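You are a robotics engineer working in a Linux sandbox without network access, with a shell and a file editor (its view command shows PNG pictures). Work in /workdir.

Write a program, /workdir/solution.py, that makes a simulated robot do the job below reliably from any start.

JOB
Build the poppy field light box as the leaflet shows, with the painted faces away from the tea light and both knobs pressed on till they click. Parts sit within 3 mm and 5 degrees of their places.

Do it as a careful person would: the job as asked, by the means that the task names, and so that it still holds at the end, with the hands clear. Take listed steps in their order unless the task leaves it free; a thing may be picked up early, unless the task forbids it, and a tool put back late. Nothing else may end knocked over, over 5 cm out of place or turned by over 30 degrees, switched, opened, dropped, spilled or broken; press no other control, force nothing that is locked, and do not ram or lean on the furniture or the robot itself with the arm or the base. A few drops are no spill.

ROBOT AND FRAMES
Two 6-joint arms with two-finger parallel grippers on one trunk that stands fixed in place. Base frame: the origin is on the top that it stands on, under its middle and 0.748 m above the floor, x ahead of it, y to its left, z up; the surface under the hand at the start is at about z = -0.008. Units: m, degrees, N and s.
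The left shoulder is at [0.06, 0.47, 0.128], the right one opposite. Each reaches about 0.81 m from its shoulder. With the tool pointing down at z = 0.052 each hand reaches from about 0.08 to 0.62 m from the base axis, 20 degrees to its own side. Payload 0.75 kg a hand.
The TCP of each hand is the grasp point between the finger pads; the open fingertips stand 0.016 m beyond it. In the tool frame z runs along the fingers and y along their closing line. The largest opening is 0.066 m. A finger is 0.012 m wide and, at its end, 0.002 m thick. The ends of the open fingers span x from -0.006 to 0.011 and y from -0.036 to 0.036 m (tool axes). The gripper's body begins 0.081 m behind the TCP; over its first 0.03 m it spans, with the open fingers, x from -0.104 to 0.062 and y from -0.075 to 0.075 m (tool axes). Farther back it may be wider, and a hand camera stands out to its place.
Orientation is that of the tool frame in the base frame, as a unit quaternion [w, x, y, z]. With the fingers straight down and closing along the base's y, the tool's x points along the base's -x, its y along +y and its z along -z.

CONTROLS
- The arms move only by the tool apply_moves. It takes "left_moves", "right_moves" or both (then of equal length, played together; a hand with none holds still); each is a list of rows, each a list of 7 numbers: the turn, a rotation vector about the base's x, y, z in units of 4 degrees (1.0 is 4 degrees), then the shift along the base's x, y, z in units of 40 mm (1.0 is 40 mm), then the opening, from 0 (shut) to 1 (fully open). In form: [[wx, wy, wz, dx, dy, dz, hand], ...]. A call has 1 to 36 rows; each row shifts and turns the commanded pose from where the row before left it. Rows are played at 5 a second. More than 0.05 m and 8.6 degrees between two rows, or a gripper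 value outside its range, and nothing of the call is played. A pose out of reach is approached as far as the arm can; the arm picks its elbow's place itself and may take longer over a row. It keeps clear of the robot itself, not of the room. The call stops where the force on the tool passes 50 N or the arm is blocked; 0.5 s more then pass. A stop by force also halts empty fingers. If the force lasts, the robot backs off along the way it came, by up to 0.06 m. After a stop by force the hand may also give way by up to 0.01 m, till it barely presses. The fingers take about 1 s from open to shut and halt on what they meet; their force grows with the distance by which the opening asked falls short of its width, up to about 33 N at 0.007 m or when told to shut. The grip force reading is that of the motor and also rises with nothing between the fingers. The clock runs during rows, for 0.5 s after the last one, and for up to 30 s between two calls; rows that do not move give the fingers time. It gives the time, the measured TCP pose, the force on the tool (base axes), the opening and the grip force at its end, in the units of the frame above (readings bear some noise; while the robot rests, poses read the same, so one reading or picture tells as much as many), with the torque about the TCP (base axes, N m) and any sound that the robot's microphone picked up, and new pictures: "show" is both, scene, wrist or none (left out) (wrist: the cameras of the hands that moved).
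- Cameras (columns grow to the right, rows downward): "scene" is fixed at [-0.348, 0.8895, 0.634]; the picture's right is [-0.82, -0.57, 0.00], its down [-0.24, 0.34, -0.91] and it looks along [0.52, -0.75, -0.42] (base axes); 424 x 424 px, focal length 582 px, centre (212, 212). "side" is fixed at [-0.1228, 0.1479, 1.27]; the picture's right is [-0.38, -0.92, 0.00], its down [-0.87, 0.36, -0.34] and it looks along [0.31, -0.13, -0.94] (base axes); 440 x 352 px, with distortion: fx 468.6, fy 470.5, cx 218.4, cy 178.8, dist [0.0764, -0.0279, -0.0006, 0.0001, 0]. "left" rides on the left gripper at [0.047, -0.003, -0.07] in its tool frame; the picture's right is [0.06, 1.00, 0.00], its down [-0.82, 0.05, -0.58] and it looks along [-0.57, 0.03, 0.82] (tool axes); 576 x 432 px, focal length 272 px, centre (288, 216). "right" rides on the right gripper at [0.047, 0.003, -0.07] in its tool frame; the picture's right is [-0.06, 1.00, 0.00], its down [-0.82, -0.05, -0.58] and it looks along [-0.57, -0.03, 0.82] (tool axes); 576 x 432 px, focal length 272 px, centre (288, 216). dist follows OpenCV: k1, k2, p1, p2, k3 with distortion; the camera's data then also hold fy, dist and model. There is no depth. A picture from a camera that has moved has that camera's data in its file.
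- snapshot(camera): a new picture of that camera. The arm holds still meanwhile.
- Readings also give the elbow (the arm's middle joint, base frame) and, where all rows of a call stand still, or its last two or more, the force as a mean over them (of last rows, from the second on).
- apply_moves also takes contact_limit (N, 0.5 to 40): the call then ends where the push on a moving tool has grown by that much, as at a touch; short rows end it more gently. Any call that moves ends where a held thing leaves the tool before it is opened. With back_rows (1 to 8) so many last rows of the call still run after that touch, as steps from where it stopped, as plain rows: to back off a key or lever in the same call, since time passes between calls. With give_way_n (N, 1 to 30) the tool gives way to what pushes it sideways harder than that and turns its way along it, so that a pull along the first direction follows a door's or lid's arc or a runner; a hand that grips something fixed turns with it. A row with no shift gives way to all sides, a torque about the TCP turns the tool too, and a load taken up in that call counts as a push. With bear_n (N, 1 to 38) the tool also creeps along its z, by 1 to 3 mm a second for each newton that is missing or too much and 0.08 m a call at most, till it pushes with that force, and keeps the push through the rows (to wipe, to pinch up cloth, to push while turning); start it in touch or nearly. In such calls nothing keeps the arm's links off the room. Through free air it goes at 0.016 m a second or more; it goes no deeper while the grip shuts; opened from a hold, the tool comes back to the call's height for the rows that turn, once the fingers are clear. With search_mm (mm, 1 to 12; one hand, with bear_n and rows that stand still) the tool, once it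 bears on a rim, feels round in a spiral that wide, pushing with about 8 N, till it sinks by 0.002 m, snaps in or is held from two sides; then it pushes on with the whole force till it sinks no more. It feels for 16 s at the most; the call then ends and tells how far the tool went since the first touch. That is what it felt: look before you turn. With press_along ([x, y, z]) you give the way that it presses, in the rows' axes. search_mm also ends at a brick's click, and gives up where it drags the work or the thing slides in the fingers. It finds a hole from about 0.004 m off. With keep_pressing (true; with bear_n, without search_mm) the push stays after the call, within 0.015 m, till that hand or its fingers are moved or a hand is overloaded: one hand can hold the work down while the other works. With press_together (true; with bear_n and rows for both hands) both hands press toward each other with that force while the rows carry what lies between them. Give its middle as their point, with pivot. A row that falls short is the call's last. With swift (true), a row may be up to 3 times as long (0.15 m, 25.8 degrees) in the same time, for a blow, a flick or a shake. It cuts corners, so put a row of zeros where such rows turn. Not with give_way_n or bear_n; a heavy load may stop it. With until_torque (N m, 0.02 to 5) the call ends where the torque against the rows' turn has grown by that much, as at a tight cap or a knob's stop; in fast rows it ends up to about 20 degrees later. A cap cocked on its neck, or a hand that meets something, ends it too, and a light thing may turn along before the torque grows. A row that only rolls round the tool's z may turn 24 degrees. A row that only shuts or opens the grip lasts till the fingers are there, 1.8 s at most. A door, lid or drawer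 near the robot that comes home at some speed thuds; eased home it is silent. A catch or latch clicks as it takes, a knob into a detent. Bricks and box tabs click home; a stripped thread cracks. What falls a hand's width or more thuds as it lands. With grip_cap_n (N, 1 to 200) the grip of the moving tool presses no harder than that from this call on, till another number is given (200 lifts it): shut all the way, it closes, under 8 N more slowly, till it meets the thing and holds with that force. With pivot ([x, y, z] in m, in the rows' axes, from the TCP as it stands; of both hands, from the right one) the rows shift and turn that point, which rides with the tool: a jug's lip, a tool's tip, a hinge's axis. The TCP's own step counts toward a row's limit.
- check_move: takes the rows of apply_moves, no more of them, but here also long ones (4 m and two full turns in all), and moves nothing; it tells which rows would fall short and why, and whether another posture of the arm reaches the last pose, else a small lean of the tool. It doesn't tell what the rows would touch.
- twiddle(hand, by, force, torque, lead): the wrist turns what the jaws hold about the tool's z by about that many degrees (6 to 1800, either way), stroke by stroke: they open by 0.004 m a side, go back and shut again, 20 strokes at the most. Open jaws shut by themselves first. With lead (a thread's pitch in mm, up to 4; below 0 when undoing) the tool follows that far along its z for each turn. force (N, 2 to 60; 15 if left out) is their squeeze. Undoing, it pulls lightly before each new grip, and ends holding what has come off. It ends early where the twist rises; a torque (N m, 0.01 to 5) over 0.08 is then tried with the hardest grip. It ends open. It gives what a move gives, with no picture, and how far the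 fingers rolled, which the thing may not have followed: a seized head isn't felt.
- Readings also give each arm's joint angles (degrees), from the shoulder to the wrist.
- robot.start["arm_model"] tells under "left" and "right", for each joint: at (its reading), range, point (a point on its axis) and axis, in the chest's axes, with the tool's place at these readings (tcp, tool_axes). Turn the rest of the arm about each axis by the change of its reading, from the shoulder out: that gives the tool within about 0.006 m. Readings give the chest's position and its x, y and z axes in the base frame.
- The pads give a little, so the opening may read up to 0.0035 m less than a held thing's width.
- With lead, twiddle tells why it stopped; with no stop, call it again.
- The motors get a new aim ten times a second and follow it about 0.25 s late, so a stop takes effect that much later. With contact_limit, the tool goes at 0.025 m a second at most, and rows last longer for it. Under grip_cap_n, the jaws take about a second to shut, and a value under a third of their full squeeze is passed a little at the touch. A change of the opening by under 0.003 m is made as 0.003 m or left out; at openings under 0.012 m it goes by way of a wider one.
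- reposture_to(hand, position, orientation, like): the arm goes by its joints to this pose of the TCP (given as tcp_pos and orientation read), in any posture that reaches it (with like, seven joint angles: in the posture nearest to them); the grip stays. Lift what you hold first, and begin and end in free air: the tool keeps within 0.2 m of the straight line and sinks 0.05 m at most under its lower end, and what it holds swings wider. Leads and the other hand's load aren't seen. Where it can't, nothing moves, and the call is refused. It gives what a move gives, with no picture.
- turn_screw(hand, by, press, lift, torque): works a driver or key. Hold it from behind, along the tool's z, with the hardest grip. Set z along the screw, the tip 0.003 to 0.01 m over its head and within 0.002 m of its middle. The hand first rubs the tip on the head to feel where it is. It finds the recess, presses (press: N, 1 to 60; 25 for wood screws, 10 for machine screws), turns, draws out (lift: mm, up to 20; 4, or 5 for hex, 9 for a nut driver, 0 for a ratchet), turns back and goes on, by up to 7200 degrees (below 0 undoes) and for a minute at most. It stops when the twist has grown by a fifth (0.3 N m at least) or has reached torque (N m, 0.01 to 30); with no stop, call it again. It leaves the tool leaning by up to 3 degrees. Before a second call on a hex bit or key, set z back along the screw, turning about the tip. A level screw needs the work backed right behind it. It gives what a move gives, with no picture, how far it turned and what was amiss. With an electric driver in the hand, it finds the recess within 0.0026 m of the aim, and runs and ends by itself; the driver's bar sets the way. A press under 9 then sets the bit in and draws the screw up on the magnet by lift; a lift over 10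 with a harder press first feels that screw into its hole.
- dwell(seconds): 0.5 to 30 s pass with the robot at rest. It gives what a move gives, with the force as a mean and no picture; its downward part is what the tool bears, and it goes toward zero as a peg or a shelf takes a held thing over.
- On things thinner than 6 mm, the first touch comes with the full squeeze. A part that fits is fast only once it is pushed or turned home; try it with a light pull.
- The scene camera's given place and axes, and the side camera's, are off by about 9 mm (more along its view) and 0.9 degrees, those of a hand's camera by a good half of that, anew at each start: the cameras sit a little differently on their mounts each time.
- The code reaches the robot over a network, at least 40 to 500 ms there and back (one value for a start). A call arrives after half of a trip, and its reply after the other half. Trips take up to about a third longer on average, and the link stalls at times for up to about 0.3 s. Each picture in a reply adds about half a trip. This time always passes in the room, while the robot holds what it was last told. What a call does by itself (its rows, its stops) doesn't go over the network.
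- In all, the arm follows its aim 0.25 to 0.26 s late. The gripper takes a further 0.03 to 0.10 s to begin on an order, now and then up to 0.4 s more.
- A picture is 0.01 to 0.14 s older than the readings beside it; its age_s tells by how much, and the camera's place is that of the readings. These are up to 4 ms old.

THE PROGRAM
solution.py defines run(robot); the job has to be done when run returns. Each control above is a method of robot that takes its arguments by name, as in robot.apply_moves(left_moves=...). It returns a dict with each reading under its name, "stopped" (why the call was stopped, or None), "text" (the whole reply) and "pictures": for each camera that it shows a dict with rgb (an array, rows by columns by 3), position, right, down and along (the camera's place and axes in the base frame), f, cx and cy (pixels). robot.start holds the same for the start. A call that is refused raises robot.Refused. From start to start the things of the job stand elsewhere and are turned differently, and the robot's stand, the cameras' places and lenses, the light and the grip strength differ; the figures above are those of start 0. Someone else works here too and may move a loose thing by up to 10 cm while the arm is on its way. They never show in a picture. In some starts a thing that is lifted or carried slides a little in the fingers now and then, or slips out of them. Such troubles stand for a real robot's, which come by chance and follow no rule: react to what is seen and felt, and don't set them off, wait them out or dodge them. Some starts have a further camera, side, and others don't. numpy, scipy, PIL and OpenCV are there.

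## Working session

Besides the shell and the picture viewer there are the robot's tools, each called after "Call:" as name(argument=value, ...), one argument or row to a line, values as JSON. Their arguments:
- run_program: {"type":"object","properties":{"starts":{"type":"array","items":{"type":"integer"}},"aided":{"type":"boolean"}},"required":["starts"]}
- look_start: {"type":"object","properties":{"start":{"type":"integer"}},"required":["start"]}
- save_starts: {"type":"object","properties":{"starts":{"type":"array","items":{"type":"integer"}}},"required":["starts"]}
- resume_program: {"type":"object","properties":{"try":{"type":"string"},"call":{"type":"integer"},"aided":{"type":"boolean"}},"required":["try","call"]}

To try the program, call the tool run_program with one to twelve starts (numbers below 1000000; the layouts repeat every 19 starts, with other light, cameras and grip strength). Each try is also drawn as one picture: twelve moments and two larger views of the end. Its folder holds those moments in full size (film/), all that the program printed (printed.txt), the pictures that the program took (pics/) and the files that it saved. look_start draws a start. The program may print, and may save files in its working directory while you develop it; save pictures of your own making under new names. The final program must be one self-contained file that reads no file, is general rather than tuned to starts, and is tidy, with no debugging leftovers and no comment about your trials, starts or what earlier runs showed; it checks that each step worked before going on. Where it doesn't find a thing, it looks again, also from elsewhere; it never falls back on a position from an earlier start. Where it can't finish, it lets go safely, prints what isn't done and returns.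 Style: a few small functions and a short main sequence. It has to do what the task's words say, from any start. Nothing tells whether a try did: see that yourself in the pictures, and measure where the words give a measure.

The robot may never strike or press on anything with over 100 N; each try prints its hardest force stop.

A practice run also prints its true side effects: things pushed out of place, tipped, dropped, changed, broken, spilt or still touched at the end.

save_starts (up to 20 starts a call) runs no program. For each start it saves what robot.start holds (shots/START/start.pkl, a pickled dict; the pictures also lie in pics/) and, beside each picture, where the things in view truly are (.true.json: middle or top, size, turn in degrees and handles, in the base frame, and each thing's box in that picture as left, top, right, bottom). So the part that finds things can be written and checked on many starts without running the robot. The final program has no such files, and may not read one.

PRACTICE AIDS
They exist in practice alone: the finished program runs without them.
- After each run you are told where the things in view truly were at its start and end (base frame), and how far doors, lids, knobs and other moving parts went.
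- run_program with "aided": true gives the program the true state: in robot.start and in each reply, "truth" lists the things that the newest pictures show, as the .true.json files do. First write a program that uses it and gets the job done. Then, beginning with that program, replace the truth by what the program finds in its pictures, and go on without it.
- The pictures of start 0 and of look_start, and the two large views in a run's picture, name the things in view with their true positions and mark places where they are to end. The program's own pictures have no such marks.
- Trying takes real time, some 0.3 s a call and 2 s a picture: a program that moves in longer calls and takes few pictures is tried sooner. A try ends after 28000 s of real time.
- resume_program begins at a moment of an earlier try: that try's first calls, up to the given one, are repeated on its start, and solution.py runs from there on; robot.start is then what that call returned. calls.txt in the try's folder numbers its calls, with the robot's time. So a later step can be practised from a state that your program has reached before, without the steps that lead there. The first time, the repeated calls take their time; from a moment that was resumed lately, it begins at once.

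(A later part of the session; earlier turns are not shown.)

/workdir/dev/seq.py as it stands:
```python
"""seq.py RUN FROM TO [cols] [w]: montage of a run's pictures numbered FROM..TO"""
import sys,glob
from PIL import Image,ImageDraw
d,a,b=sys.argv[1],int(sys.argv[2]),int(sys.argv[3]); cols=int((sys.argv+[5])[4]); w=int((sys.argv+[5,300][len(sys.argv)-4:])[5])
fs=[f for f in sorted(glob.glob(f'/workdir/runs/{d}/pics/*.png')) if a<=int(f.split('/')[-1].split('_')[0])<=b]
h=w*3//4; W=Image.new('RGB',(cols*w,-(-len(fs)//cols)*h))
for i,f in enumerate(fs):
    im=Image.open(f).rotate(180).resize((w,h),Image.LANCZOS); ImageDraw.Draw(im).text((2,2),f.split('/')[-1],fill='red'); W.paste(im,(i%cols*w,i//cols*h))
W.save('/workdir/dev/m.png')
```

```bash
cd /workdir; python3 dev/seq.py 063_start482459 100 165 5 320
```

```text
(no output)
```

View /workdir/dev/m.png

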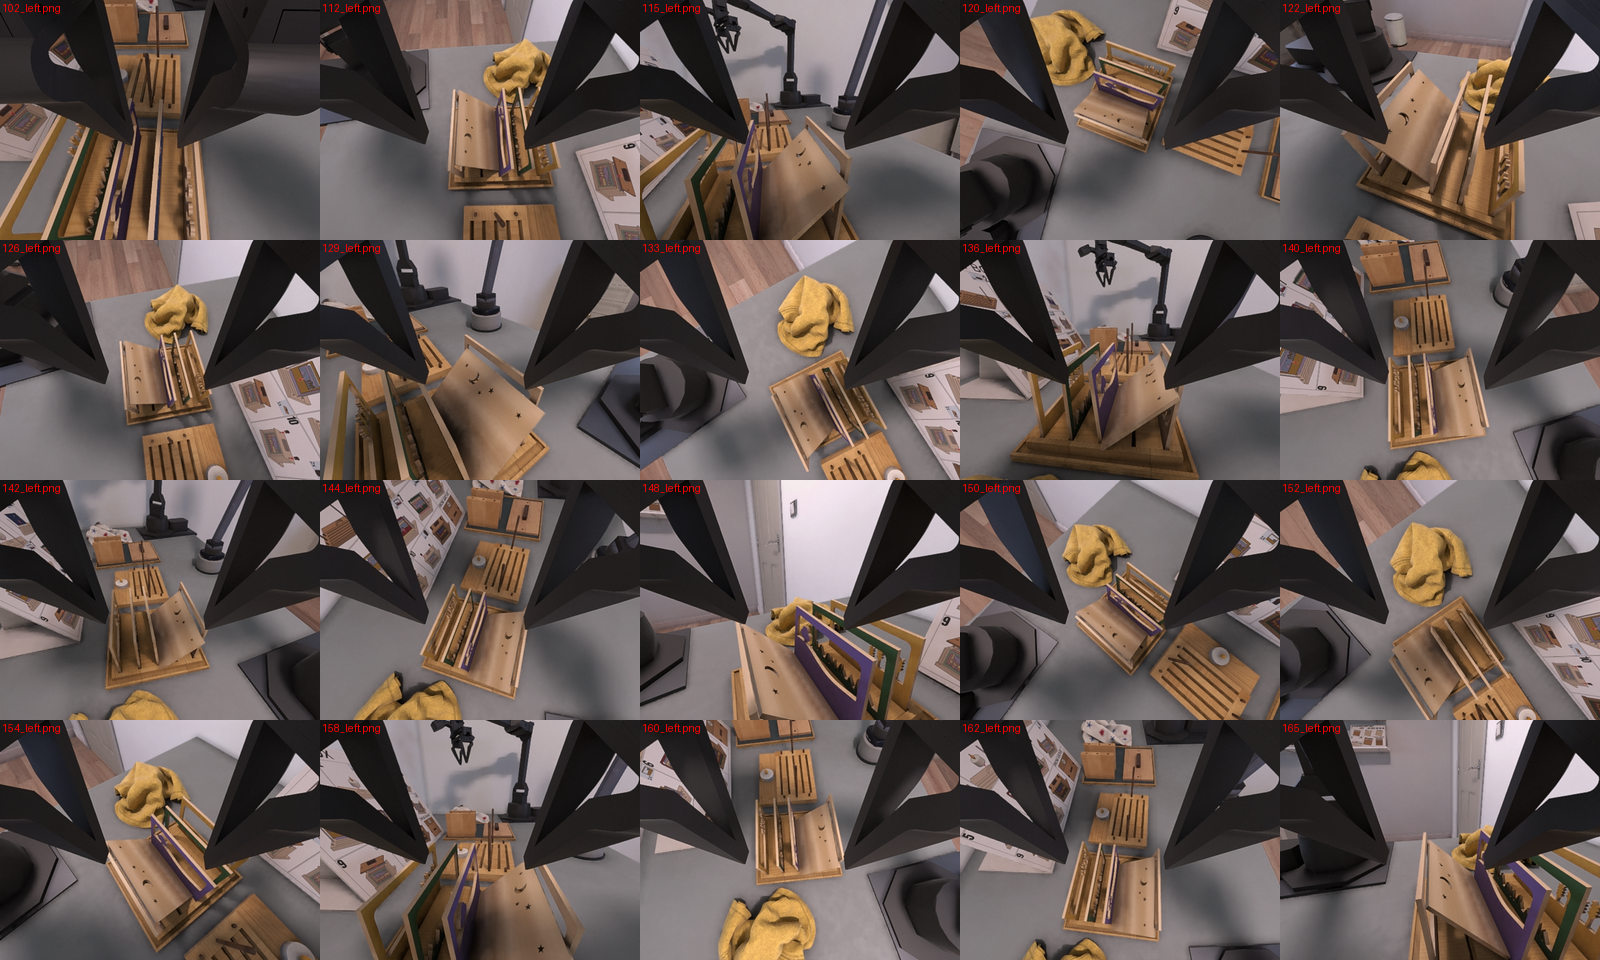

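```bash
cd /workdir; python3 dev/seq.py 063_start863714 276 305 4 400; sed -n 88,100p runs/063_start482459/calls.txt | tr '\n' ';'; echo; grep -n "" runs/063_start863714/calls.txt | sed -n 240,262p | cut -d: -f2 | tr '\n' ';'
```

```text
88 303.4 s apply_moves;89 307.8 s apply_moves;90 307.8 s snapshot;91 309.2 s apply_moves;92 317.0 s apply_moves;93 318.6 s apply_moves;94 318.6 s snapshot;95 324.7 s apply_moves;96 324.8 s snapshot;97 325.9 s apply_moves;98 328.9 s apply_moves;99 328.9 s snapshot;100 337.4 s apply_moves;
240 600.8 s snapshot;241 602.4 s apply_moves;242 604.0 s apply_moves;243 605.5 s apply_moves;244 607.1 s apply_moves;245 609.5 s apply_moves;246 610.6 s apply_moves;247 614.3 s apply_moves;248 614.3 s snapshot;249 620.1 s apply_moves;250 620.1 s snapshot;251 627.2 s apply_moves;252 627.3 s snapshot;253 636.8 s apply_moves;254 636.8 s snapshot;255 651.0 s apply_moves;256 656.5 s apply_moves;257 656.6 s snapshot;258 668.5 s apply_moves;259 668.6 s snapshot;260 680.5 s apply_moves;261 680.5 s snapshot;262 693.9 s apply_moves;
```

View /workdir/dev/m.png

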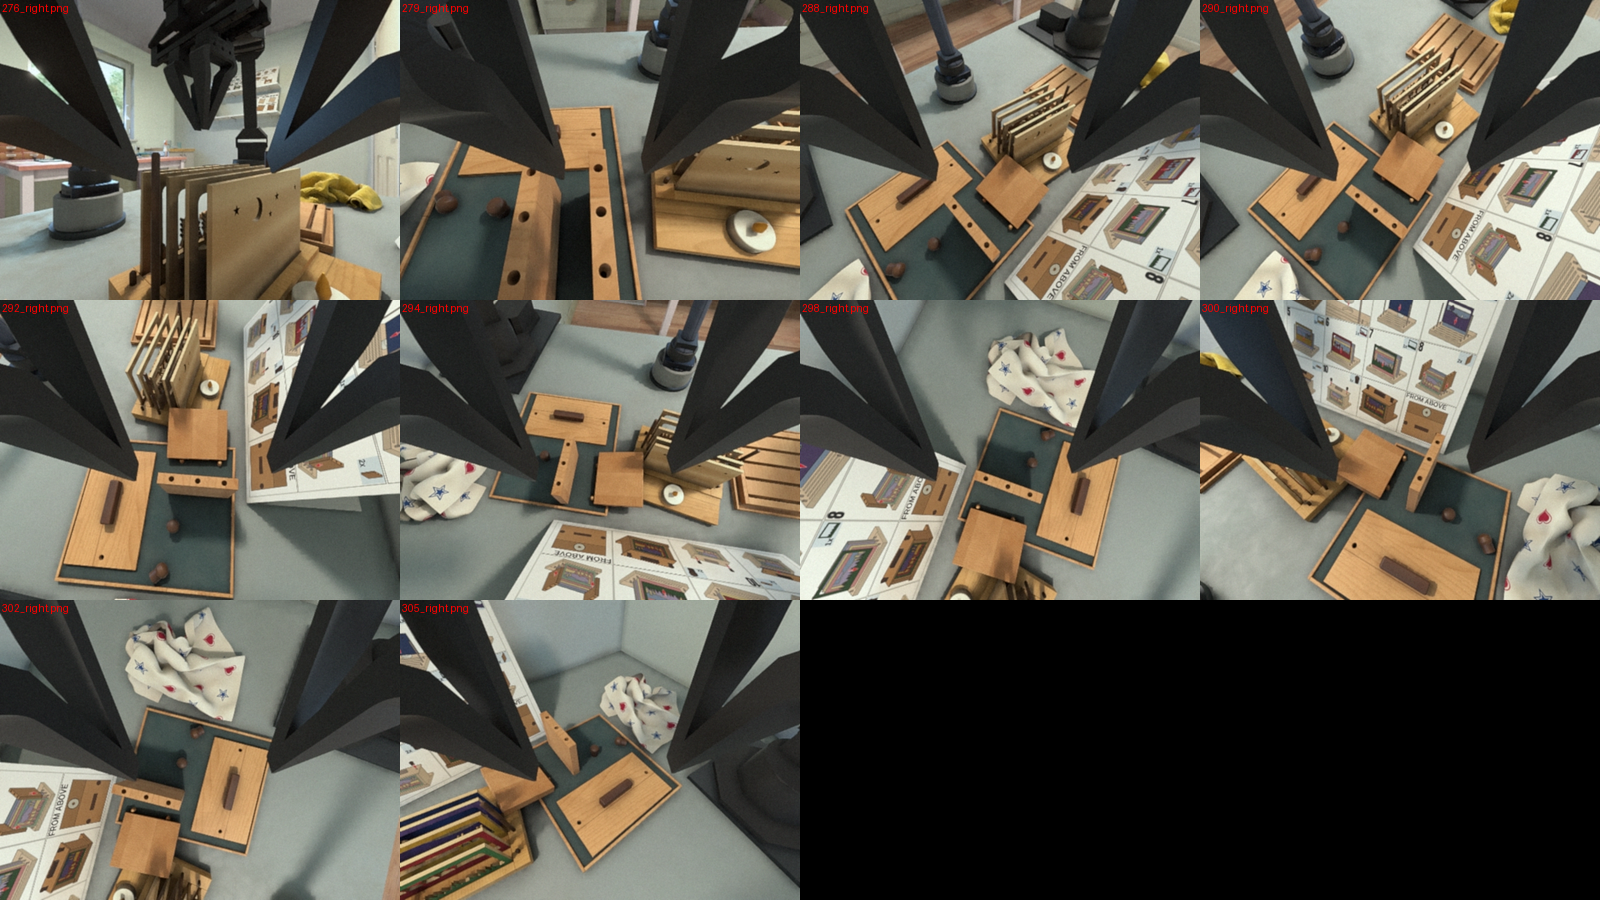

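```bash
cd /workdir; sed -n 1,100p src/g_job.py; sed -n '/^def pick/,/^def sliding/p' src/h_handle.py; sed -n 78,90p runs/063_start482459/calls.txt | tr '\n' ';'
```

```text
# ---------------------------------------------------------------- planning

class Handling:
    """How a kind of part is held and fitted.

    The fingertips pass the part's `height` by one of the `depths`, and like to have `room` around them. `way` leads
    from over its seat into it, in stages that are checked. `turns` tells how freely it turns between the pads about
    each axis of the tool.
    """

    def __init__(self, width, height, depths, entry, way, sides=(0, 180), offsets=(0,), turns=(0, 1, 0),
                 symmetric=True, force=200, room=0):
        self.width, self.entry, self.way, self.drop, self.turns = width, entry, way, way[-1][-1][2, 3], np.array(turns)
        self.sides, self.symmetric, self.round, self.force = np.array(sides), symmetric, len(sides) > 2, force
        ways = list(itertools.product(offsets, depths, range(-90, 91, 10)))
        self.grasps = turn(Z, self.sides)[:, None] @ np.array(
            [shift(x, 0, height) @ turn(Y, tilt) @ DOWN @ shift(z=depth - TIP) for x, depth, tilt in ways])
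        self.costs = np.array([(x / 40) ** 2 + 15 * (abs(x) > 40) + (depths[0] - depth) / 3 for x, depth, _ in ways])
        self.pinch, self.room = shift(z=TIP - depths[0]), room


def down(*heights):
    return [shift(z=z) for z in heights]


def corner_first(x, z):
    return shift(70 + x, 0, z) @ turn(Y, 3) @ shift(-70)


ROUND = range(0, 360, 20)
HANDLING = {
    LIGHT: Handling(38, 14, [5], 6, [down(10), down(2, 0)], ROUND, force=6),
    PANEL: Handling(4, 95, [11], 12, [[corner_first(-1.8, 16)], [corner_first(-1.8, 7.8), corner_first(1.7, 7.8),
                                                                 shift(1.5, 0, 6.5), shift(z=0.3)]],
                    offsets=(0, -20, 20, -40, 40), symmetric=False),
    WALL: Handling(14, 84.5, [5.5], 106, [down(110), down(102, 97), down(75, 50, 30, 14), down(6)],
                   offsets=(-10, 10, -30, 30, -46, 46)),
    ROOF: Handling(16, 17, [6], 17.5, [down(21.5), down(13.5, 9.5), down(0.5)], offsets=(0, -15, 15)),
    KNOB: Handling(20, 16.5, [4.5, 3], 10.5, [down(14.5), down(6.5, 2.5)], ROUND, turns=(1, 1, 1), room=2.7),
}
BACK, SLACK = shift(z=-55), 16
BRUSHING = 60  # the cost of a grasp that brushes a neighbour: a last resort


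def holds(arm, part, pose, lift, slack, back=shift(z=-30)):
    """The cost of each grasp of the part at this pose, with room to back off and to lift; infinite if it fails."""
    how = HANDLING[part.shape]
    tools = pose @ how.grasps
    postures = arm.solve(np.array([tools, shift(z=lift) @ tools, tools @ back]))
    tilt = np.degrees(np.arccos(-tools[..., 2, 2].clip(-1, 1)))
    costs = strain(postures[:2]).sum(0) + strain(postures[2]) / 4 + (tilt / 35) ** 2 + how.costs
    costs += np.where(np.isfinite(strain(arm.solve(shift(z=max(lift, CRUISE - pose[2, 3])) @ tools))), 0, 1)
    costs[how.round & (abs(tools[..., 2, 1]) > 0.2)] = np.inf
    able = np.isfinite(costs)
    if able.any():
        room = np.min([clearance(arm, postures[stage, able], how.width + slack * share, [part], False, alone=True)
                       for stage, share in ((0, 0), (0, 0.5), (0, 1), (1, 1), (2, 1)) if slack > 0 or share == 1], 0)
        tight = np.exp(-room / 2) / (4 if part.shape is WALL else 1) + 6 * np.clip(how.room - room, 0, how.room)
        costs[able] += tight + np.select([room > -0.5, room > -3], [0, BRUSHING], np.inf)
    return costs


def pickings(arm, part, pose, lift=0):
    return holds(arm, part, pose, max(lift, 30), SLACK, BACK)


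def righting(part):
    """The poses for which the open hand is set in turn: a leaning panel is met at its top and stroked upright."""
    pose = part.pose()
    lean = np.degrees(np.arctan2(pose[2, 1], pose[2, 2]))
    if part.shape is not PANEL or not 8 < abs(lean) < 32:
        return [pose]
    arc = [pose @ turn(X, left - lean) @ shift(z=100) @ turn(X, -left) for left in np.linspace(lean, 0, 4)]
    return [*arc @ shift(z=-91.5), arc[-1] @ shift(z=-100)]


def best_way(part, starts, ends):
    """The cheapest grasp that suits both poses: its cost, the grasp, and the part's turn at the end."""
    how = HANDLING[part.shape]
    costs = starts + (ends.min(0) if how.symmetric else ends)
    side, way = np.unravel_index(costs.argmin(), costs.shape)
    end_side = ends[:, way].argmin() if how.symmetric else side
    return costs[side, way], how.grasps[side, way], turn(Z, how.sides[end_side] - how.sides[side])


def free_slots(kit, panel):
    taken = np.array([other.local[1, 3] for other in kit.panels if other.parent is kit.rack and other is not panel])
    return [shift(0, y, FLOOR) @ turn(Z, yaw) for y in SLOTS for yaw in (0, 180) if (abs(y - taken) > 9).all()]


def free_spots(kit, part):
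    """Places on the table where the part can rest on its own, clear of everything."""
    solids = np.concatenate([kit.solids([part]), ROOM[1:] @ inv(kit.table.pose())])
    rests = [turn(Z, yaw) for yaw in ((0,) if part.shape is KNOB else (0, 45, 90, 135))]
    if part.shape is KNOB and part.local[2, 2] < 0.5:
        rests += [turn(Z, yaw) @ LYING for yaw in (0, 45, 90)]
    spots = [shift(x, y, kit.ground((x, y, 0))) @ rest for x, y, _ in grid((100, 420), (-330, 110), (0, 0), 20)
             for rest in rests]
def pick(kit, arm, part):
    """Takes a close look at the part, grips it and lifts it."""
    how, kit.worker = HANDLING[part.shape], arm
    park(arm.other())
    travel(arm, arm.solve(righting(part)[0] @ kit.grasp @ BACK), min(66, how.width + SLACK + 10))
    view = snap(arm)
    if part.parent.shape:
        check(kit, part.parent, [view])
    part.loosen(resting(part, 4, 1.5) if part in kit.loose() else spread((2, 1, 1), 1))
    if not locate(part, [view]):
        part.known = False
        spot(kit, part, view, part.middle()[:2], 0)
        raise Trouble(f'the {part.name} has moved')
    tool, *stroke = righting(part) @ kit.grasp
    glide(arm, tool @ shift(z=-22), grip=how.width + SLACK)
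    settle(arm, tool @ shift(z=-22), how.pinch[None, :3, 3], 1.8, 2)
    glide(arm, tool, 7)
    settle(arm, tool, how.pinch[None, :3, 3], 1.2, 3, (0.9, 0.9, 1.1 if part.shape is KNOB else 0.5))
    for tool in stroke:
        glide(arm, tool, 3, free=False)
    arm.squeeze(0, grip_cap_n=how.force)
    if not max(0.8, how.width - 4.5) < arm.opening < how.width + 2.5:
        part.known, part.fumbled = False, True
        let_go(arm, part)
        raise Trouble(f'the {part.name} was missed')
    part.local = inv(part.parent.pose()) @ righting(part)[-1]
    part.remember(part.parent, part.local)
    hold(kit, arm, part)
    glide(arm, shift(z=16) @ arm.tool.pose(), 4, free=False)
    rise(arm, CRUISE - part.pose()[2, 3])


def let_go(arm, part):
    arm.load = None
    arm.squeeze(min(66, max(HANDLING[part.shape].width, arm.opening) + 7))
    glide(arm, arm.tool.pose() @ shift(z=-25), 6)
    rise(arm, 30)


def hold(kit, arm, part):
    """Hangs the part on the tool. The pads set it square to them, but not where it sits between them."""
    how, arm.load, part.fumbled = HANDLING[part.shape], part, False
    slid = twist_of(inv(how.pinch) @ part.pose_in(arm.tool) @ kit.grasp @ how.pinch) * np.r_[how.turns == 1, 1, 0, 1]
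    held = how.pinch @ pose_of(slid) @ inv(kit.grasp @ how.pinch)
    part.hang(arm.tool, held, spread(np.maximum(2 * how.turns, (1, 2, 0.6)), (1.5, 0.6, 1.5), inv(held) @ how.pinch))


def sliding(part, degrees, mm):
78 275.8 s snapshot;79 277.4 s apply_moves;80 279.0 s apply_moves;81 280.5 s apply_moves;82 282.1 s apply_moves;83 284.5 s apply_moves;84 285.6 s apply_moves;85 293.5 s apply_moves;86 294.9 s apply_moves;87 294.9 s snapshot;88 303.4 s apply_moves;89 307.8 s apply_moves;90 307.8 s snapshot;
```

```bash
cd /workdir && ls && wc -l src/*.py && cmp solution.py dev/final_v12.py && echo same
```

```text
dev
pics
runs
shots
solution.py
src
src_v1
src_v10
src_v11
src_v12
src_v12a
src_v2
src_v3
src_v4
src_v5
src_v6
src_v7
src_v8
src_v9
src_v9a
start0
  232 src/a_geom.py
   96 src/b_scene.py
  206 src/c_arm.py
  247 src/d_vision.py
  171 src/e_motion.py
  218 src/f_survey.py
  145 src/g_job.py
  337 src/h_handle.py
   58 src/z_main.py
 1710 total
same
```

```bash
cd /workdir && cat src/g_job.py
```

```text
# ---------------------------------------------------------------- planning

class Handling:
    """How a kind of part is held and fitted.

    The fingertips pass the part's `height` by one of the `depths`, and like to have `room` around them. `way` leads
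    from over its seat into it, in stages that are checked. `turns` tells how freely it turns between the pads about
    each axis of the tool.
    """

    def __init__(self, width, height, depths, entry, way, sides=(0, 180), offsets=(0,), turns=(0, 1, 0),
                 symmetric=True, force=200, room=0):
        self.width, self.entry, self.way, self.drop, self.turns = width, entry, way, way[-1][-1][2, 3], np.array(turns)
        self.sides, self.symmetric, self.round, self.force = np.array(sides), symmetric, len(sides) > 2, force
        ways = list(itertools.product(offsets, depths, range(-90, 91, 10)))
        self.grasps = turn(Z, self.sides)[:, None] @ np.array(
            [shift(x, 0, height) @ turn(Y, tilt) @ DOWN @ shift(z=depth - TIP) for x, depth, tilt in ways])
        self.costs = np.array([(x / 40) ** 2 + 15 * (abs(x) > 40) + (depths[0] - depth) / 3 for x, depth, _ in ways])
        self.pinch, self.room = shift(z=TIP - depths[0]), room


def down(*heights):
    return [shift(z=z) for z in heights]


def corner_first(x, z):
    return shift(70 + x, 0, z) @ turn(Y, 3) @ shift(-70)


ROUND = range(0, 360, 20)
HANDLING = {
    LIGHT: Handling(38, 14, [5], 6, [down(10), down(2, 0)], ROUND, force=6),
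    PANEL: Handling(4, 95, [11], 12, [[corner_first(-1.8, 16)], [corner_first(-1.8, 7.8), corner_first(1.7, 7.8),
                                                                 shift(1.5, 0, 6.5), shift(z=0.3)]],
                    offsets=(0, -20, 20, -40, 40), symmetric=False),
    WALL: Handling(14, 84.5, [5.5], 106, [down(110), down(102, 97), down(75, 50, 30, 14), down(6)],
                   offsets=(-10, 10, -30, 30, -46, 46)),
    ROOF: Handling(16, 17, [6], 17.5, [down(21.5), down(13.5, 9.5), down(0.5)], offsets=(0, -15, 15)),
    KNOB: Handling(20, 16.5, [4.5, 3], 10.5, [down(14.5), down(6.5, 2.5)], ROUND, turns=(1, 1, 1), room=2.7),
}
BACK, SLACK = shift(z=-55), 16
BRUSHING = 60  # the cost of a grasp that brushes a neighbour: a last resort


def holds(arm, part, pose, lift, slack, back=shift(z=-30)):
    """The cost of each grasp of the part at this pose, with room to back off and to lift; infinite if it fails."""
    how = HANDLING[part.shape]
    tools = pose @ how.grasps
    postures = arm.solve(np.array([tools, shift(z=lift) @ tools, tools @ back]))
    tilt = np.degrees(np.arccos(-tools[..., 2, 2].clip(-1, 1)))
    costs = strain(postures[:2]).sum(0) + strain(postures[2]) / 4 + (tilt / 35) ** 2 + how.costs
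    costs += np.where(np.isfinite(strain(arm.solve(shift(z=max(lift, CRUISE - pose[2, 3])) @ tools))), 0, 1)
    costs[how.round & (abs(tools[..., 2, 1]) > 0.2)] = np.inf
    able = np.isfinite(costs)
    if able.any():
        room = np.min([clearance(arm, postures[stage, able], how.width + slack * share, [part], False, alone=True)
                       for stage, share in ((0, 0), (0, 0.5), (0, 1), (1, 1), (2, 1)) if slack > 0 or share == 1], 0)
        tight = np.exp(-room / 2) / (4 if part.shape is WALL else 1) + 6 * np.clip(how.room - room, 0, how.room)
        costs[able] += tight + np.select([room > -0.5, room > -3], [0, BRUSHING], np.inf)
    return costs


def pickings(arm, part, pose, lift=0):
    return holds(arm, part, pose, max(lift, 30), SLACK, BACK)


def righting(part):
    """The poses for which the open hand is set in turn: a leaning panel is met at its top and stroked upright."""
    pose = part.pose()
    lean = np.degrees(np.arctan2(pose[2, 1], pose[2, 2]))
    if part.shape is not PANEL or not 8 < abs(lean) < 32:
        return [pose]
    arc = [pose @ turn(X, left - lean) @ shift(z=100) @ turn(X, -left) for left in np.linspace(lean, 0, 4)]
    return [*arc @ shift(z=-91.5), arc[-1] @ shift(z=-100)]


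def best_way(part, starts, ends):
    """The cheapest grasp that suits both poses: its cost, the grasp, and the part's turn at the end."""
    how = HANDLING[part.shape]
    costs = starts + (ends.min(0) if how.symmetric else ends)
    side, way = np.unravel_index(costs.argmin(), costs.shape)
    end_side = ends[:, way].argmin() if how.symmetric else side
    return costs[side, way], how.grasps[side, way], turn(Z, how.sides[end_side] - how.sides[side])


def free_slots(kit, panel):
    taken = np.array([other.local[1, 3] for other in kit.panels if other.parent is kit.rack and other is not panel])
    return [shift(0, y, FLOOR) @ turn(Z, yaw) for y in SLOTS for yaw in (0, 180) if (abs(y - taken) > 9).all()]


def free_spots(kit, part):
    """Places on the table where the part can rest on its own, clear of everything."""
    solids = np.concatenate([kit.solids([part]), ROOM[1:] @ inv(kit.table.pose())])
    rests = [turn(Z, yaw) for yaw in ((0,) if part.shape is KNOB else (0, 45, 90, 135))]
    if part.shape is KNOB and part.local[2, 2] < 0.5:
        rests += [turn(Z, yaw) @ LYING for yaw in (0, 45, 90)]
    spots = [shift(x, y, kit.ground((x, y, 0))) @ rest for x, y, _ in grid((100, 420), (-330, 110), (0, 0), 20)
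             for rest in rests]
    skins = carry(np.array(spots), part.shape.skin)
    feet = skins.mean(1, keepdims=True) + (skins - skins.mean(1, keepdims=True))[:, skins[0, :, 2] < 26] * (1.3, 1.3, 1)
    feet[..., 2] = skins[..., 2].min(1, keepdims=True) + 1.5
    level = [{kit.ground(point) for point in foot} in ({0}, {FLOOR}) for foot in feet]
    return [pose for pose, skin, foot in itertools.compress(zip(spots, skins, feet), level)
            if distance(carry(kit.table.pose(), foot), solids).min() > 0
            and distance(carry(kit.table.pose() @ shift(z=18), skin), solids).min() > 14]


def plan(kit, part, seat):
    """Chooses the hand, the grasp and the next place: the seat, or a free spot from which the seat is reached.

    A held part keeps its grasp. With no seat, any free spot will do.
    """
    how, held = HANDLING[part.shape], any(arm.load for arm in kit.arms)
    if held:
        same = norm(how.grasps - kit.grasp, axis=(2, 3)) == 0
        starts = {arm: np.where(same & bool(arm.load), 0, np.inf) for arm in kit.arms}
    else:
        lift = how.entry + 8 if part.parent is kit.base else 0
        starts = {arm: pickings(arm, part, righting(part)[-1], lift) for arm in kit.arms}
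    parent, pose = (kit.base, seat) if seat is not None else part.places['home']
    ends = {arm: holds(arm, part, shift(z=how.drop + 3) @ parent.pose() @ pose, how.entry - how.drop + 8, 6)
            for arm in kit.arms}
    options = []
    for arm in kit.arms:
        cost, grasp, spin = best_way(part, starts[arm], ends[arm])
        options.append((cost, arm, grasp, parent, pose @ spin))
    ground, find_spots, bother = (kit.rack, free_slots, 5) if part.shape is PANEL else (kit.table, free_spots, 2)
    if min(option[0] for option in options) > 5:
        spots = find_spots(kit, part)
        ease = [sum(strain(arm.solve(ground.pose() @ pose @ how.grasps)).min().clip(0, 9) for arm in kit.arms
                    if np.isfinite(starts[arm].min()) or np.isfinite(ends[arm].min())) + RNG.random() * 2
                for pose in spots]
        for pose in [spots[i] for i in np.argsort(ease)[:30]]:
            there = {arm: pickings(arm, part, ground.pose() @ pose) for arm in kit.arms}
            onward = min(best_way(part, there[arm], ends[arm])[0] for arm in kit.arms) if seat is not None else 0
            for arm in kit.arms:
                cost, grasp, spin = best_way(part, starts[arm], there[arm])
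                options.append((cost + onward + bother, arm, grasp, ground, pose @ spin))
    cost, arm, kit.grasp, parent, pose = min(options, key=lambda option: option[0])
    if not np.isfinite(cost):
        part.known = held
        raise Trouble(f'no way to take the {part.name} to its place')
    return arm, parent, pose
```

```bash
cd /workdir && cat src/h_handle.py src/z_main.py
```

```text
# ---------------------------------------------------------------- handling

def search(kit, body):
    """Finds a thing that is not where it was last seen: near that place, or else anywhere on the table."""
    last = (body if body.parent else kit.tray).middle()[:2]
    for centre, size in (last, 110), (last, 220), ((280, -220), 220), ((260, 0), 220), ((280, 220), 220):
        arm = kit.left if centre[1] > 60 else kit.right
        arm = arm.other() if arm.load else arm
        park(arm.other())
        if find(kit, arm, [body], centre, size, 3):
            return
    raise Trouble(f'the {body.name} was not found')


def confirm(kit, panel):
    """Views a panel that is out of place from several sides, since a neighbour's edges can pass for its own."""
    if any(norm((parent.pose() @ local - panel.pose()) @ (0, 0, 50, 1)) < 6 for parent, local in panel.places.values()):
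        return
    park(kit.right)
    for _ in range(3):
        view = look(kit.left, panel.middle(), lambda view: information(view, [panel]), elevations=(25, 55))
        panel.loosen(spread(0.5, 0.5))
        if not locate(panel, [view], need=0.72):
            panel.known = False
            raise Trouble(f'the {panel.name} was not found')


def refit(kit, body, views, spreads):
    """Fits a body that may have moved a little or more; a wider spread is taken only if it matches better."""
    saved, fits = kit.save(), {}
    for doubt, covariance in zip((0, 0.05, 0.2), spreads):
        if max(fits, default=0) + doubt < 0.95:
            body.loosen(covariance)
            if locate(body, views):
                fits[body.match - doubt] = kit.save()
            kit.restore(saved)
    kit.restore(fits[max(fits)] if fits else saved)
    return bool(fits)


def check(kit, body, views):
    """Updates the pose of the base or of a board. If it has been moved, the step is given up."""
    shown = sum(len(view.edges_of(body)) for view in views) >= 40
    if shown and not refit(kit, body, views, [resting(body, 0.25, 0.4), resting(body, 2.5, 4)]):
        body.known = False
        spot(kit, body, views[0], body.middle()[:2], 110)
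        raise Trouble(f'the {body.name} has moved')


def pick(kit, arm, part):
    """Takes a close look at the part, grips it and lifts it."""
    how, kit.worker = HANDLING[part.shape], arm
    park(arm.other())
    travel(arm, arm.solve(righting(part)[0] @ kit.grasp @ BACK), min(66, how.width + SLACK + 10))
    view = snap(arm)
    if part.parent.shape:
        check(kit, part.parent, [view])
    part.loosen(resting(part, 4, 1.5) if part in kit.loose() else spread((2, 1, 1), 1))
    if not locate(part, [view]):
        part.known = False
        spot(kit, part, view, part.middle()[:2], 0)
        raise Trouble(f'the {part.name} has moved')
    tool, *stroke = righting(part) @ kit.grasp
    glide(arm, tool @ shift(z=-22), grip=how.width + SLACK)
    settle(arm, tool @ shift(z=-22), how.pinch[None, :3, 3], 1.8, 2)
    glide(arm, tool, 7)
    settle(arm, tool, how.pinch[None, :3, 3], 1.2, 3, (0.9, 0.9, 1.1 if part.shape is KNOB else 0.5))
    for tool in stroke:
        glide(arm, tool, 3, free=False)
    arm.squeeze(0, grip_cap_n=how.force)
    if not max(0.8, how.width - 4.5) < arm.opening < how.width + 2.5:
        part.known, part.fumbled = False, True
        let_go(arm, part)
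        raise Trouble(f'the {part.name} was missed')
    part.local = inv(part.parent.pose()) @ righting(part)[-1]
    part.remember(part.parent, part.local)
    hold(kit, arm, part)
    glide(arm, shift(z=16) @ arm.tool.pose(), 4, free=False)
    rise(arm, CRUISE - part.pose()[2, 3])


def let_go(arm, part):
    arm.load = None
    arm.squeeze(min(66, max(HANDLING[part.shape].width, arm.opening) + 7))
    glide(arm, arm.tool.pose() @ shift(z=-25), 6)
    rise(arm, 30)


def hold(kit, arm, part):
    """Hangs the part on the tool. The pads set it square to them, but not where it sits between them."""
    how, arm.load, part.fumbled = HANDLING[part.shape], part, False
    slid = twist_of(inv(how.pinch) @ part.pose_in(arm.tool) @ kit.grasp @ how.pinch) * np.r_[how.turns == 1, 1, 0, 1]
    held = how.pinch @ pose_of(slid) @ inv(kit.grasp @ how.pinch)
    part.hang(arm.tool, held, spread(np.maximum(2 * how.turns, (1, 2, 0.6)), (1.5, 0.6, 1.5), inv(held) @ how.pinch))


def sliding(part, degrees, mm):
    """The uncertainty of a held part: the pads leave it free to shift and turn between them."""
    how = HANDLING[part.shape]
    turns = 0.08 + degrees * np.maximum(how.turns, (degrees / 12, 0, 0))
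    return spread(turns, (mm, 0.05, mm), inv(part.local) @ how.pinch)


def watch(kit, arm, part, place, heights):
    """Brings the other hand's camera to where it best sees the held part on its way down to the place."""
    postures = arm.solve(np.array(down(*heights)) @ place @ inv(part.local))
    here, saved = arm.q, kit.save()
    part.loosen(sliding(part, 3, 3))
    kit.target.loosen(resting(kit.target, 1, 2))

    def merit(view):
        total = 0
        for arm.q in postures[[0, -1]]:
            total += information(view, [part, kit.target]) / 2
        arm.q = here
        return total

    arm.claims = list(postures)
    try:
        look(arm.other(), place[:3, 3] + (0, 0, heights[-1] / 2 + 15), merit, (170, 300), (8, 50), shoot=False)
    finally:
        arm.claims = []
        kit.restore(saved)


def measure(kit, arm, part, own=False):
    """Updates the poses of the held part and of its target, from the other hand's picture and maybe its own."""
    views = [snap(arm.other())]
    if own or len(views[0].edges_of(part)) < 15:
        views.append(snap(arm))
    check(kit, kit.target, views)
    if not refit(kit, part, views, [sliding(part, 0.7, 0.4), sliding(part, 2.5, 2), sliding(part, 10, 6)]):
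        raise Trouble(f'the {part.name} is not seen in the hand')


def offset(part, place):
    """How far the part's foot is from the place, at the most: sideways and upwards."""
    how, pose = HANDLING[part.shape], part.pose()
    spin = heading(inv(place) @ pose)
    pose = pose @ turn(Z, -spin if how.round else -180 * round(spin / 180) * how.symmetric)
    foot = part.shape.skin[part.shape.skin[:, 2] == 0]
    misses = carry(pose, foot) - carry(place, foot)
    return norm(misses[:, :2], axis=1).max(), misses[:, 2].max()


def align(arm, part, place, tolerance):
    """Brings the held part to a place in free air."""
    tool, reach = place @ inv(part.local), part.shape.skin[:, 0].max() * (not HANDLING[part.shape].round)
    if norm((tool - arm.tool.pose())[:3, 3]) > 8:
        glide(arm, tool, 8)
    settle(arm, tool, carry(part.local, np.array([(-reach, 0, 0), (reach, 0, 0)])), tolerance)


def lower(arm, part, place):
    """Eases the held part to a place where it may touch, making up for what it falls short. False if it catches."""
    extra = np.zeros(3)
    for _ in range(3):
        glide(arm, shift(*extra) @ place @ inv(part.local), 3.5, free=False)
        miss = (place - part.pose())[:3, 3]
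        if miss[2] > -1.8 and norm(miss[:2]) < 2.2:
            break
        extra = extra + miss.clip(-1.2, 1.2) * (1, 1, 0.7)
    return miss[2] > -2.6 and norm(miss[:2]) < 2.8


def enter(kit, arm, part, parent, way):
    """Leads the held part along its way, given in the parent's frame. False as soon as it catches."""
    align(arm, part, shift(z=2) @ parent.pose() @ way[0][0], 3)
    measure(kit, arm, part, own=True)
    align(arm, part, parent.pose() @ way[0][0], 0.75 if parent.shape else 2)
    for stage in way[1:]:
        places = parent.pose() @ stage
        if len(stage) > 2 and part.shape is WALL:
            for place in places:
                align(arm, part, place, 1.2)
        elif not all(lower(arm, part, place) for place in places) or part in kit.clicked:
            return part in kit.clicked
        measure(kit, arm, part)
        aside, above = offset(part, parent.pose() @ stage[-1])
        if aside > 2.5 or above > 4:
            return part in kit.clicked
    return True


def fit(kit, arm, part, parent, seat):
    """Lowers the held part into its seat, or onto a free spot, and lets go."""
    kit.target = parent if parent.shape else kit.base
    if parent in (kit.base, kit.rack):
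        way = [[seat @ pose for pose in stage] for stage in HANDLING[part.shape].way]
    else:
        way = [[shift(z=z) @ seat] for z in (14, 0.3)]
    place, hover, drop = parent.pose() @ seat, way[0][0][2, 3] - seat[2, 3], way[-1][-1][2, 3] - seat[2, 3]
    heights = np.linspace(hover + 4, max(hover + 16, CRUISE - place[2, 3]), 12)
    postures = arm.solve(np.array(down(*heights)) @ place @ inv(part.local))
    free = clearance(arm, np.nan_to_num(postures), arm.opening, alone=True) > 0
    top = (free & np.isfinite(strain(postures))).cumsum().argmax()
    part.remember(parent, seat)
    travel(arm, postures[top])
    watch(kit, arm, part, place, np.linspace(drop, heights[top], 6))
    measure(kit, arm, part)
    align(arm, part, shift(z=heights[top]) @ parent.pose() @ seat, 4)
    for _ in range(3):
        if enter(kit, arm, part, parent, way):
            break
        glide(arm, shift(z=hover + 3 - (part.pose()[2, 3] - place[2, 3])) @ arm.tool.pose(), 6, free=False)
        hold(kit, arm, part)
    else:
        raise Trouble(f'the {part.name} does not go in')
    part.hang(parent, seat, spread((2, 1, 1), (0.7, 0.7, 3)))
    if part in kit.loose():
        lay(kit, part)
    let_go(arm, part)


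def touch(kit, part, pose):
    """Sets shut fingers where they would hold the part if it had this pose on the base. Returns their arm."""
    how = HANDLING[part.shape]
    costs = np.array([holds(arm, part, shift(z=8) @ kit.base.pose() @ pose, 30, -how.width) for arm in kit.arms])
    if not np.isfinite(costs.min()):
        raise Trouble(f'no way to reach the {part.name}')
    hand, side, way = np.unravel_index(costs.argmin(), costs.shape)
    arm = kit.worker = kit.arms[hand]
    park(arm.other())
    travel(arm, arm.solve(shift(z=38) @ kit.base.pose() @ pose @ how.grasps[side, way]), 50)
    view = snap(arm)
    check(kit, kit.base, [view])
    locate(part, [view])
    tool = kit.base.pose() @ pose @ how.grasps[side, way]
    arm.squeeze(0)
    glide(arm, shift(z=8) @ tool, 8)
    settle(arm, shift(z=8) @ tool, how.pinch[None, :3, 3], 0.8)
    glide(arm, tool, 3, free=False)
    return arm


def press(kit, knob):
    """Pushes on the knob with shut fingertips, harder and harder till it clicks or they slide, and eases off."""
    arm = touch(kit, knob, shift(z=14) @ knob.local)
    start, height = arm.q, arm.tool.pose()[2, 3]
    for force in 12, 20, 28, 35, 42:
        if knob not in kit.clicked and arm.tool.pose()[2, 3] > height - 9:
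            arm.push(start, knob.middle(), force)
    arm.push(arm.q, knob.middle(), 0)


def straighten(kit):
    """Strokes upright the panels that have come to lean in their grooves."""
    seats = {panel: panel.places['seat'][1] for panel in kit.panels}
    for arm in kit.arms * 5:
        try:
            get_clear(kit, kit.worker)
            park(arm.other())
            for panel, seat in seats.items():
                panel.hang(kit.base, seat, spread((2.2, 0.1, 0.2), (0.5, 0.3, 0.3)))
            top = (kit.base.pose() @ (0, ROD_Y, WALL_TOP, 1))[:3]
            view = look(arm, top, lambda view: information(view, [kit.base, *seats]), (130, 220), (45, 88))
            check(kit, kit.base, [view])
            found = [panel for panel in seats if locate(panel, [view])]
            leans = {(inv(seats[panel]) @ panel.local @ (0, 0, 100, 1))[1]: panel for panel in found}
            lean = max(leans, key=abs, default=0)
            if 3.5 < abs(lean) < 10:
                seat, side = seats[leans[lean]], np.sign(lean)
                arm = touch(kit, leans[lean], seat @ shift(0, lean + 6 * side, 12.5))
                stroke = kit.base.pose()[:3, 1] * (-lean - 0.5 * side)
                glide(arm, shift(*stroke) @ arm.tool.pose(), 1.5, free=False)
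            elif len(found) == len(seats) and abs(lean) < 10:
                return
        except Trouble:
            continue
    print('Not sure that all panels stand upright.')


def seated(kit, part, seat):
    """Whether a part that has been let go is in its seat. In doubt, it is viewed from other sides."""
    views, seen = [snap(arm) for arm in kit.arms], 0
    for arm in [None] + kit.arms * 2:
        if arm:
            park(arm.other())
            views = [look(arm, part.middle(), lambda view: information(view, [part, kit.base]), (160, 280), (8, 70))]
        check(kit, kit.base, views)
        part.loosen(spread(1, 0.7))
        if sum(len(view.edges_of(part)) for view in views) > 25 and locate(part, views):
            seen += 1
            if max(offset(part, kit.base.pose() @ seat)) < (4 if HANDLING[part.shape].round else 2.3):
                return True
            if seen > 1:
                return False
    part.known = False
    raise Trouble(f'the {part.name} is not seen in its place')


def get_clear(kit, arm):
    """Notices a part that has slipped out of the hand, and raises the hand."""
    part = arm.load
    if part:
        arm.squeeze(0)
        if arm.opening < HANDLING[part.shape].width * 0.3:
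            part.hang(kit.table, part.pose_in(kit.table), spread(1, 1))
            arm.load, part.known, part.fumbled = None, False, True
        else:
            hold(kit, arm, part)
    rise(arm, CRUISE - (arm.load or arm.tool).pose()[2, 3])


def move(kit, part, seat):
    """Takes the part to its seat, or to a free spot."""
    if part.fumbled and part.shape is PANEL:
        confirm(kit, part)
    arm, parent, place = plan(kit, part, seat)
    if not arm.load:
        pick(kit, arm, part)
    fit(kit, arm, part, parent, place)


def install(kit, part, seat):
    """Works on a part till it is seen in its seat and, if it is a knob, has clicked.

    After every third setback, a part that is still in the hand is put down to be gripped anew.
    """
    kit.part, why, setbacks = part, 'it does not sit right', 0
    for _ in range(15):
        try:
            get_clear(kit, kit.worker)
            for body in kit.base, kit.tray, kit.rack, part, *kit.walls:
                if not body.known:
                    search(kit, body)
            if part.parent is not kit.base or not (seated(kit, part, seat) or part in kit.clicked):
                move(kit, part, None if kit.worker.load and setbacks % 3 == 0 else seat)
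            elif part.shape is KNOB and part not in kit.clicked:
                press(kit, part)
            else:
                return
        except SETBACKS as trouble:
            why, setbacks = trouble, setbacks + 1
    raise Trouble(f'the {part.name} is not fitted ({why}), nor are the parts after it')


RECESS = shift(0, 54, 9)


def steps(kit):
    """The parts and their seats on the base, in the leaflet's order."""
    yield kit.light, RECESS
    for k, panel in enumerate(kit.panels):
        yield panel, shift(0, ROD_Y + 40 - 20 * k, DECK - 12)
    sides = sorted((-ROD_X, ROD_X), key=lambda x: -(kit.base.pose() @ (x, ROD_Y, 0, 1))[1])
    for wall, x in zip(sorted(kit.walls, key=lambda wall: -wall.pose()[1, 3]), sides):
        yield wall, shift(x, ROD_Y, DECK) @ turn(Z, 90)
    yield kit.roof, shift(0, ROD_Y, WALL_TOP)
    for knob, x in zip(kit.knobs, sides):
        yield knob, shift(x, ROD_Y, ROOF_TOP)


def put_back(kit, arm, part):
    """Sets the held part down, unseen, where it came from."""
    (parent, local), part.local = part.places['home'], inv(kit.grasp)
    travel(arm, arm.solve(shift(z=30) @ parent.pose() @ local @ kit.grasp))
    align(arm, part, shift(z=15) @ parent.pose() @ local, 1)
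    lower(arm, part, parent.pose() @ local)
    part.hang(parent, local, spread(1, 1))
    let_go(arm, part)


def withdraw(kit):
    """Puts down what is still held and takes both hands clear."""
    for attempt in range(4):
        try:
            get_clear(kit, kit.worker)
            if kit.worker.load and attempt < 2:
                move(kit, kit.worker.load, None)
            elif kit.worker.load:
                put_back(kit, kit.worker, kit.worker.load)
            for arm in kit.arms:
                park(arm)
            return
        except SETBACKS as trouble:
            print('While clearing the hands:', trouble)


def run(robot):
    kit = Kit(robot)
    try:
        survey(kit)
        for part, seat in steps(kit):
            if part is kit.roof:
                straighten(kit)
            install(kit, part, seat)
        kit.light.loosen(spread(6, 2))  # nothing holds it down, so it may have been jolted
        install(kit, kit.light, RECESS)
        print('The light box is built.')
    except SETBACKS as trouble:
        print('Not done:', trouble)
    withdraw(kit)
```

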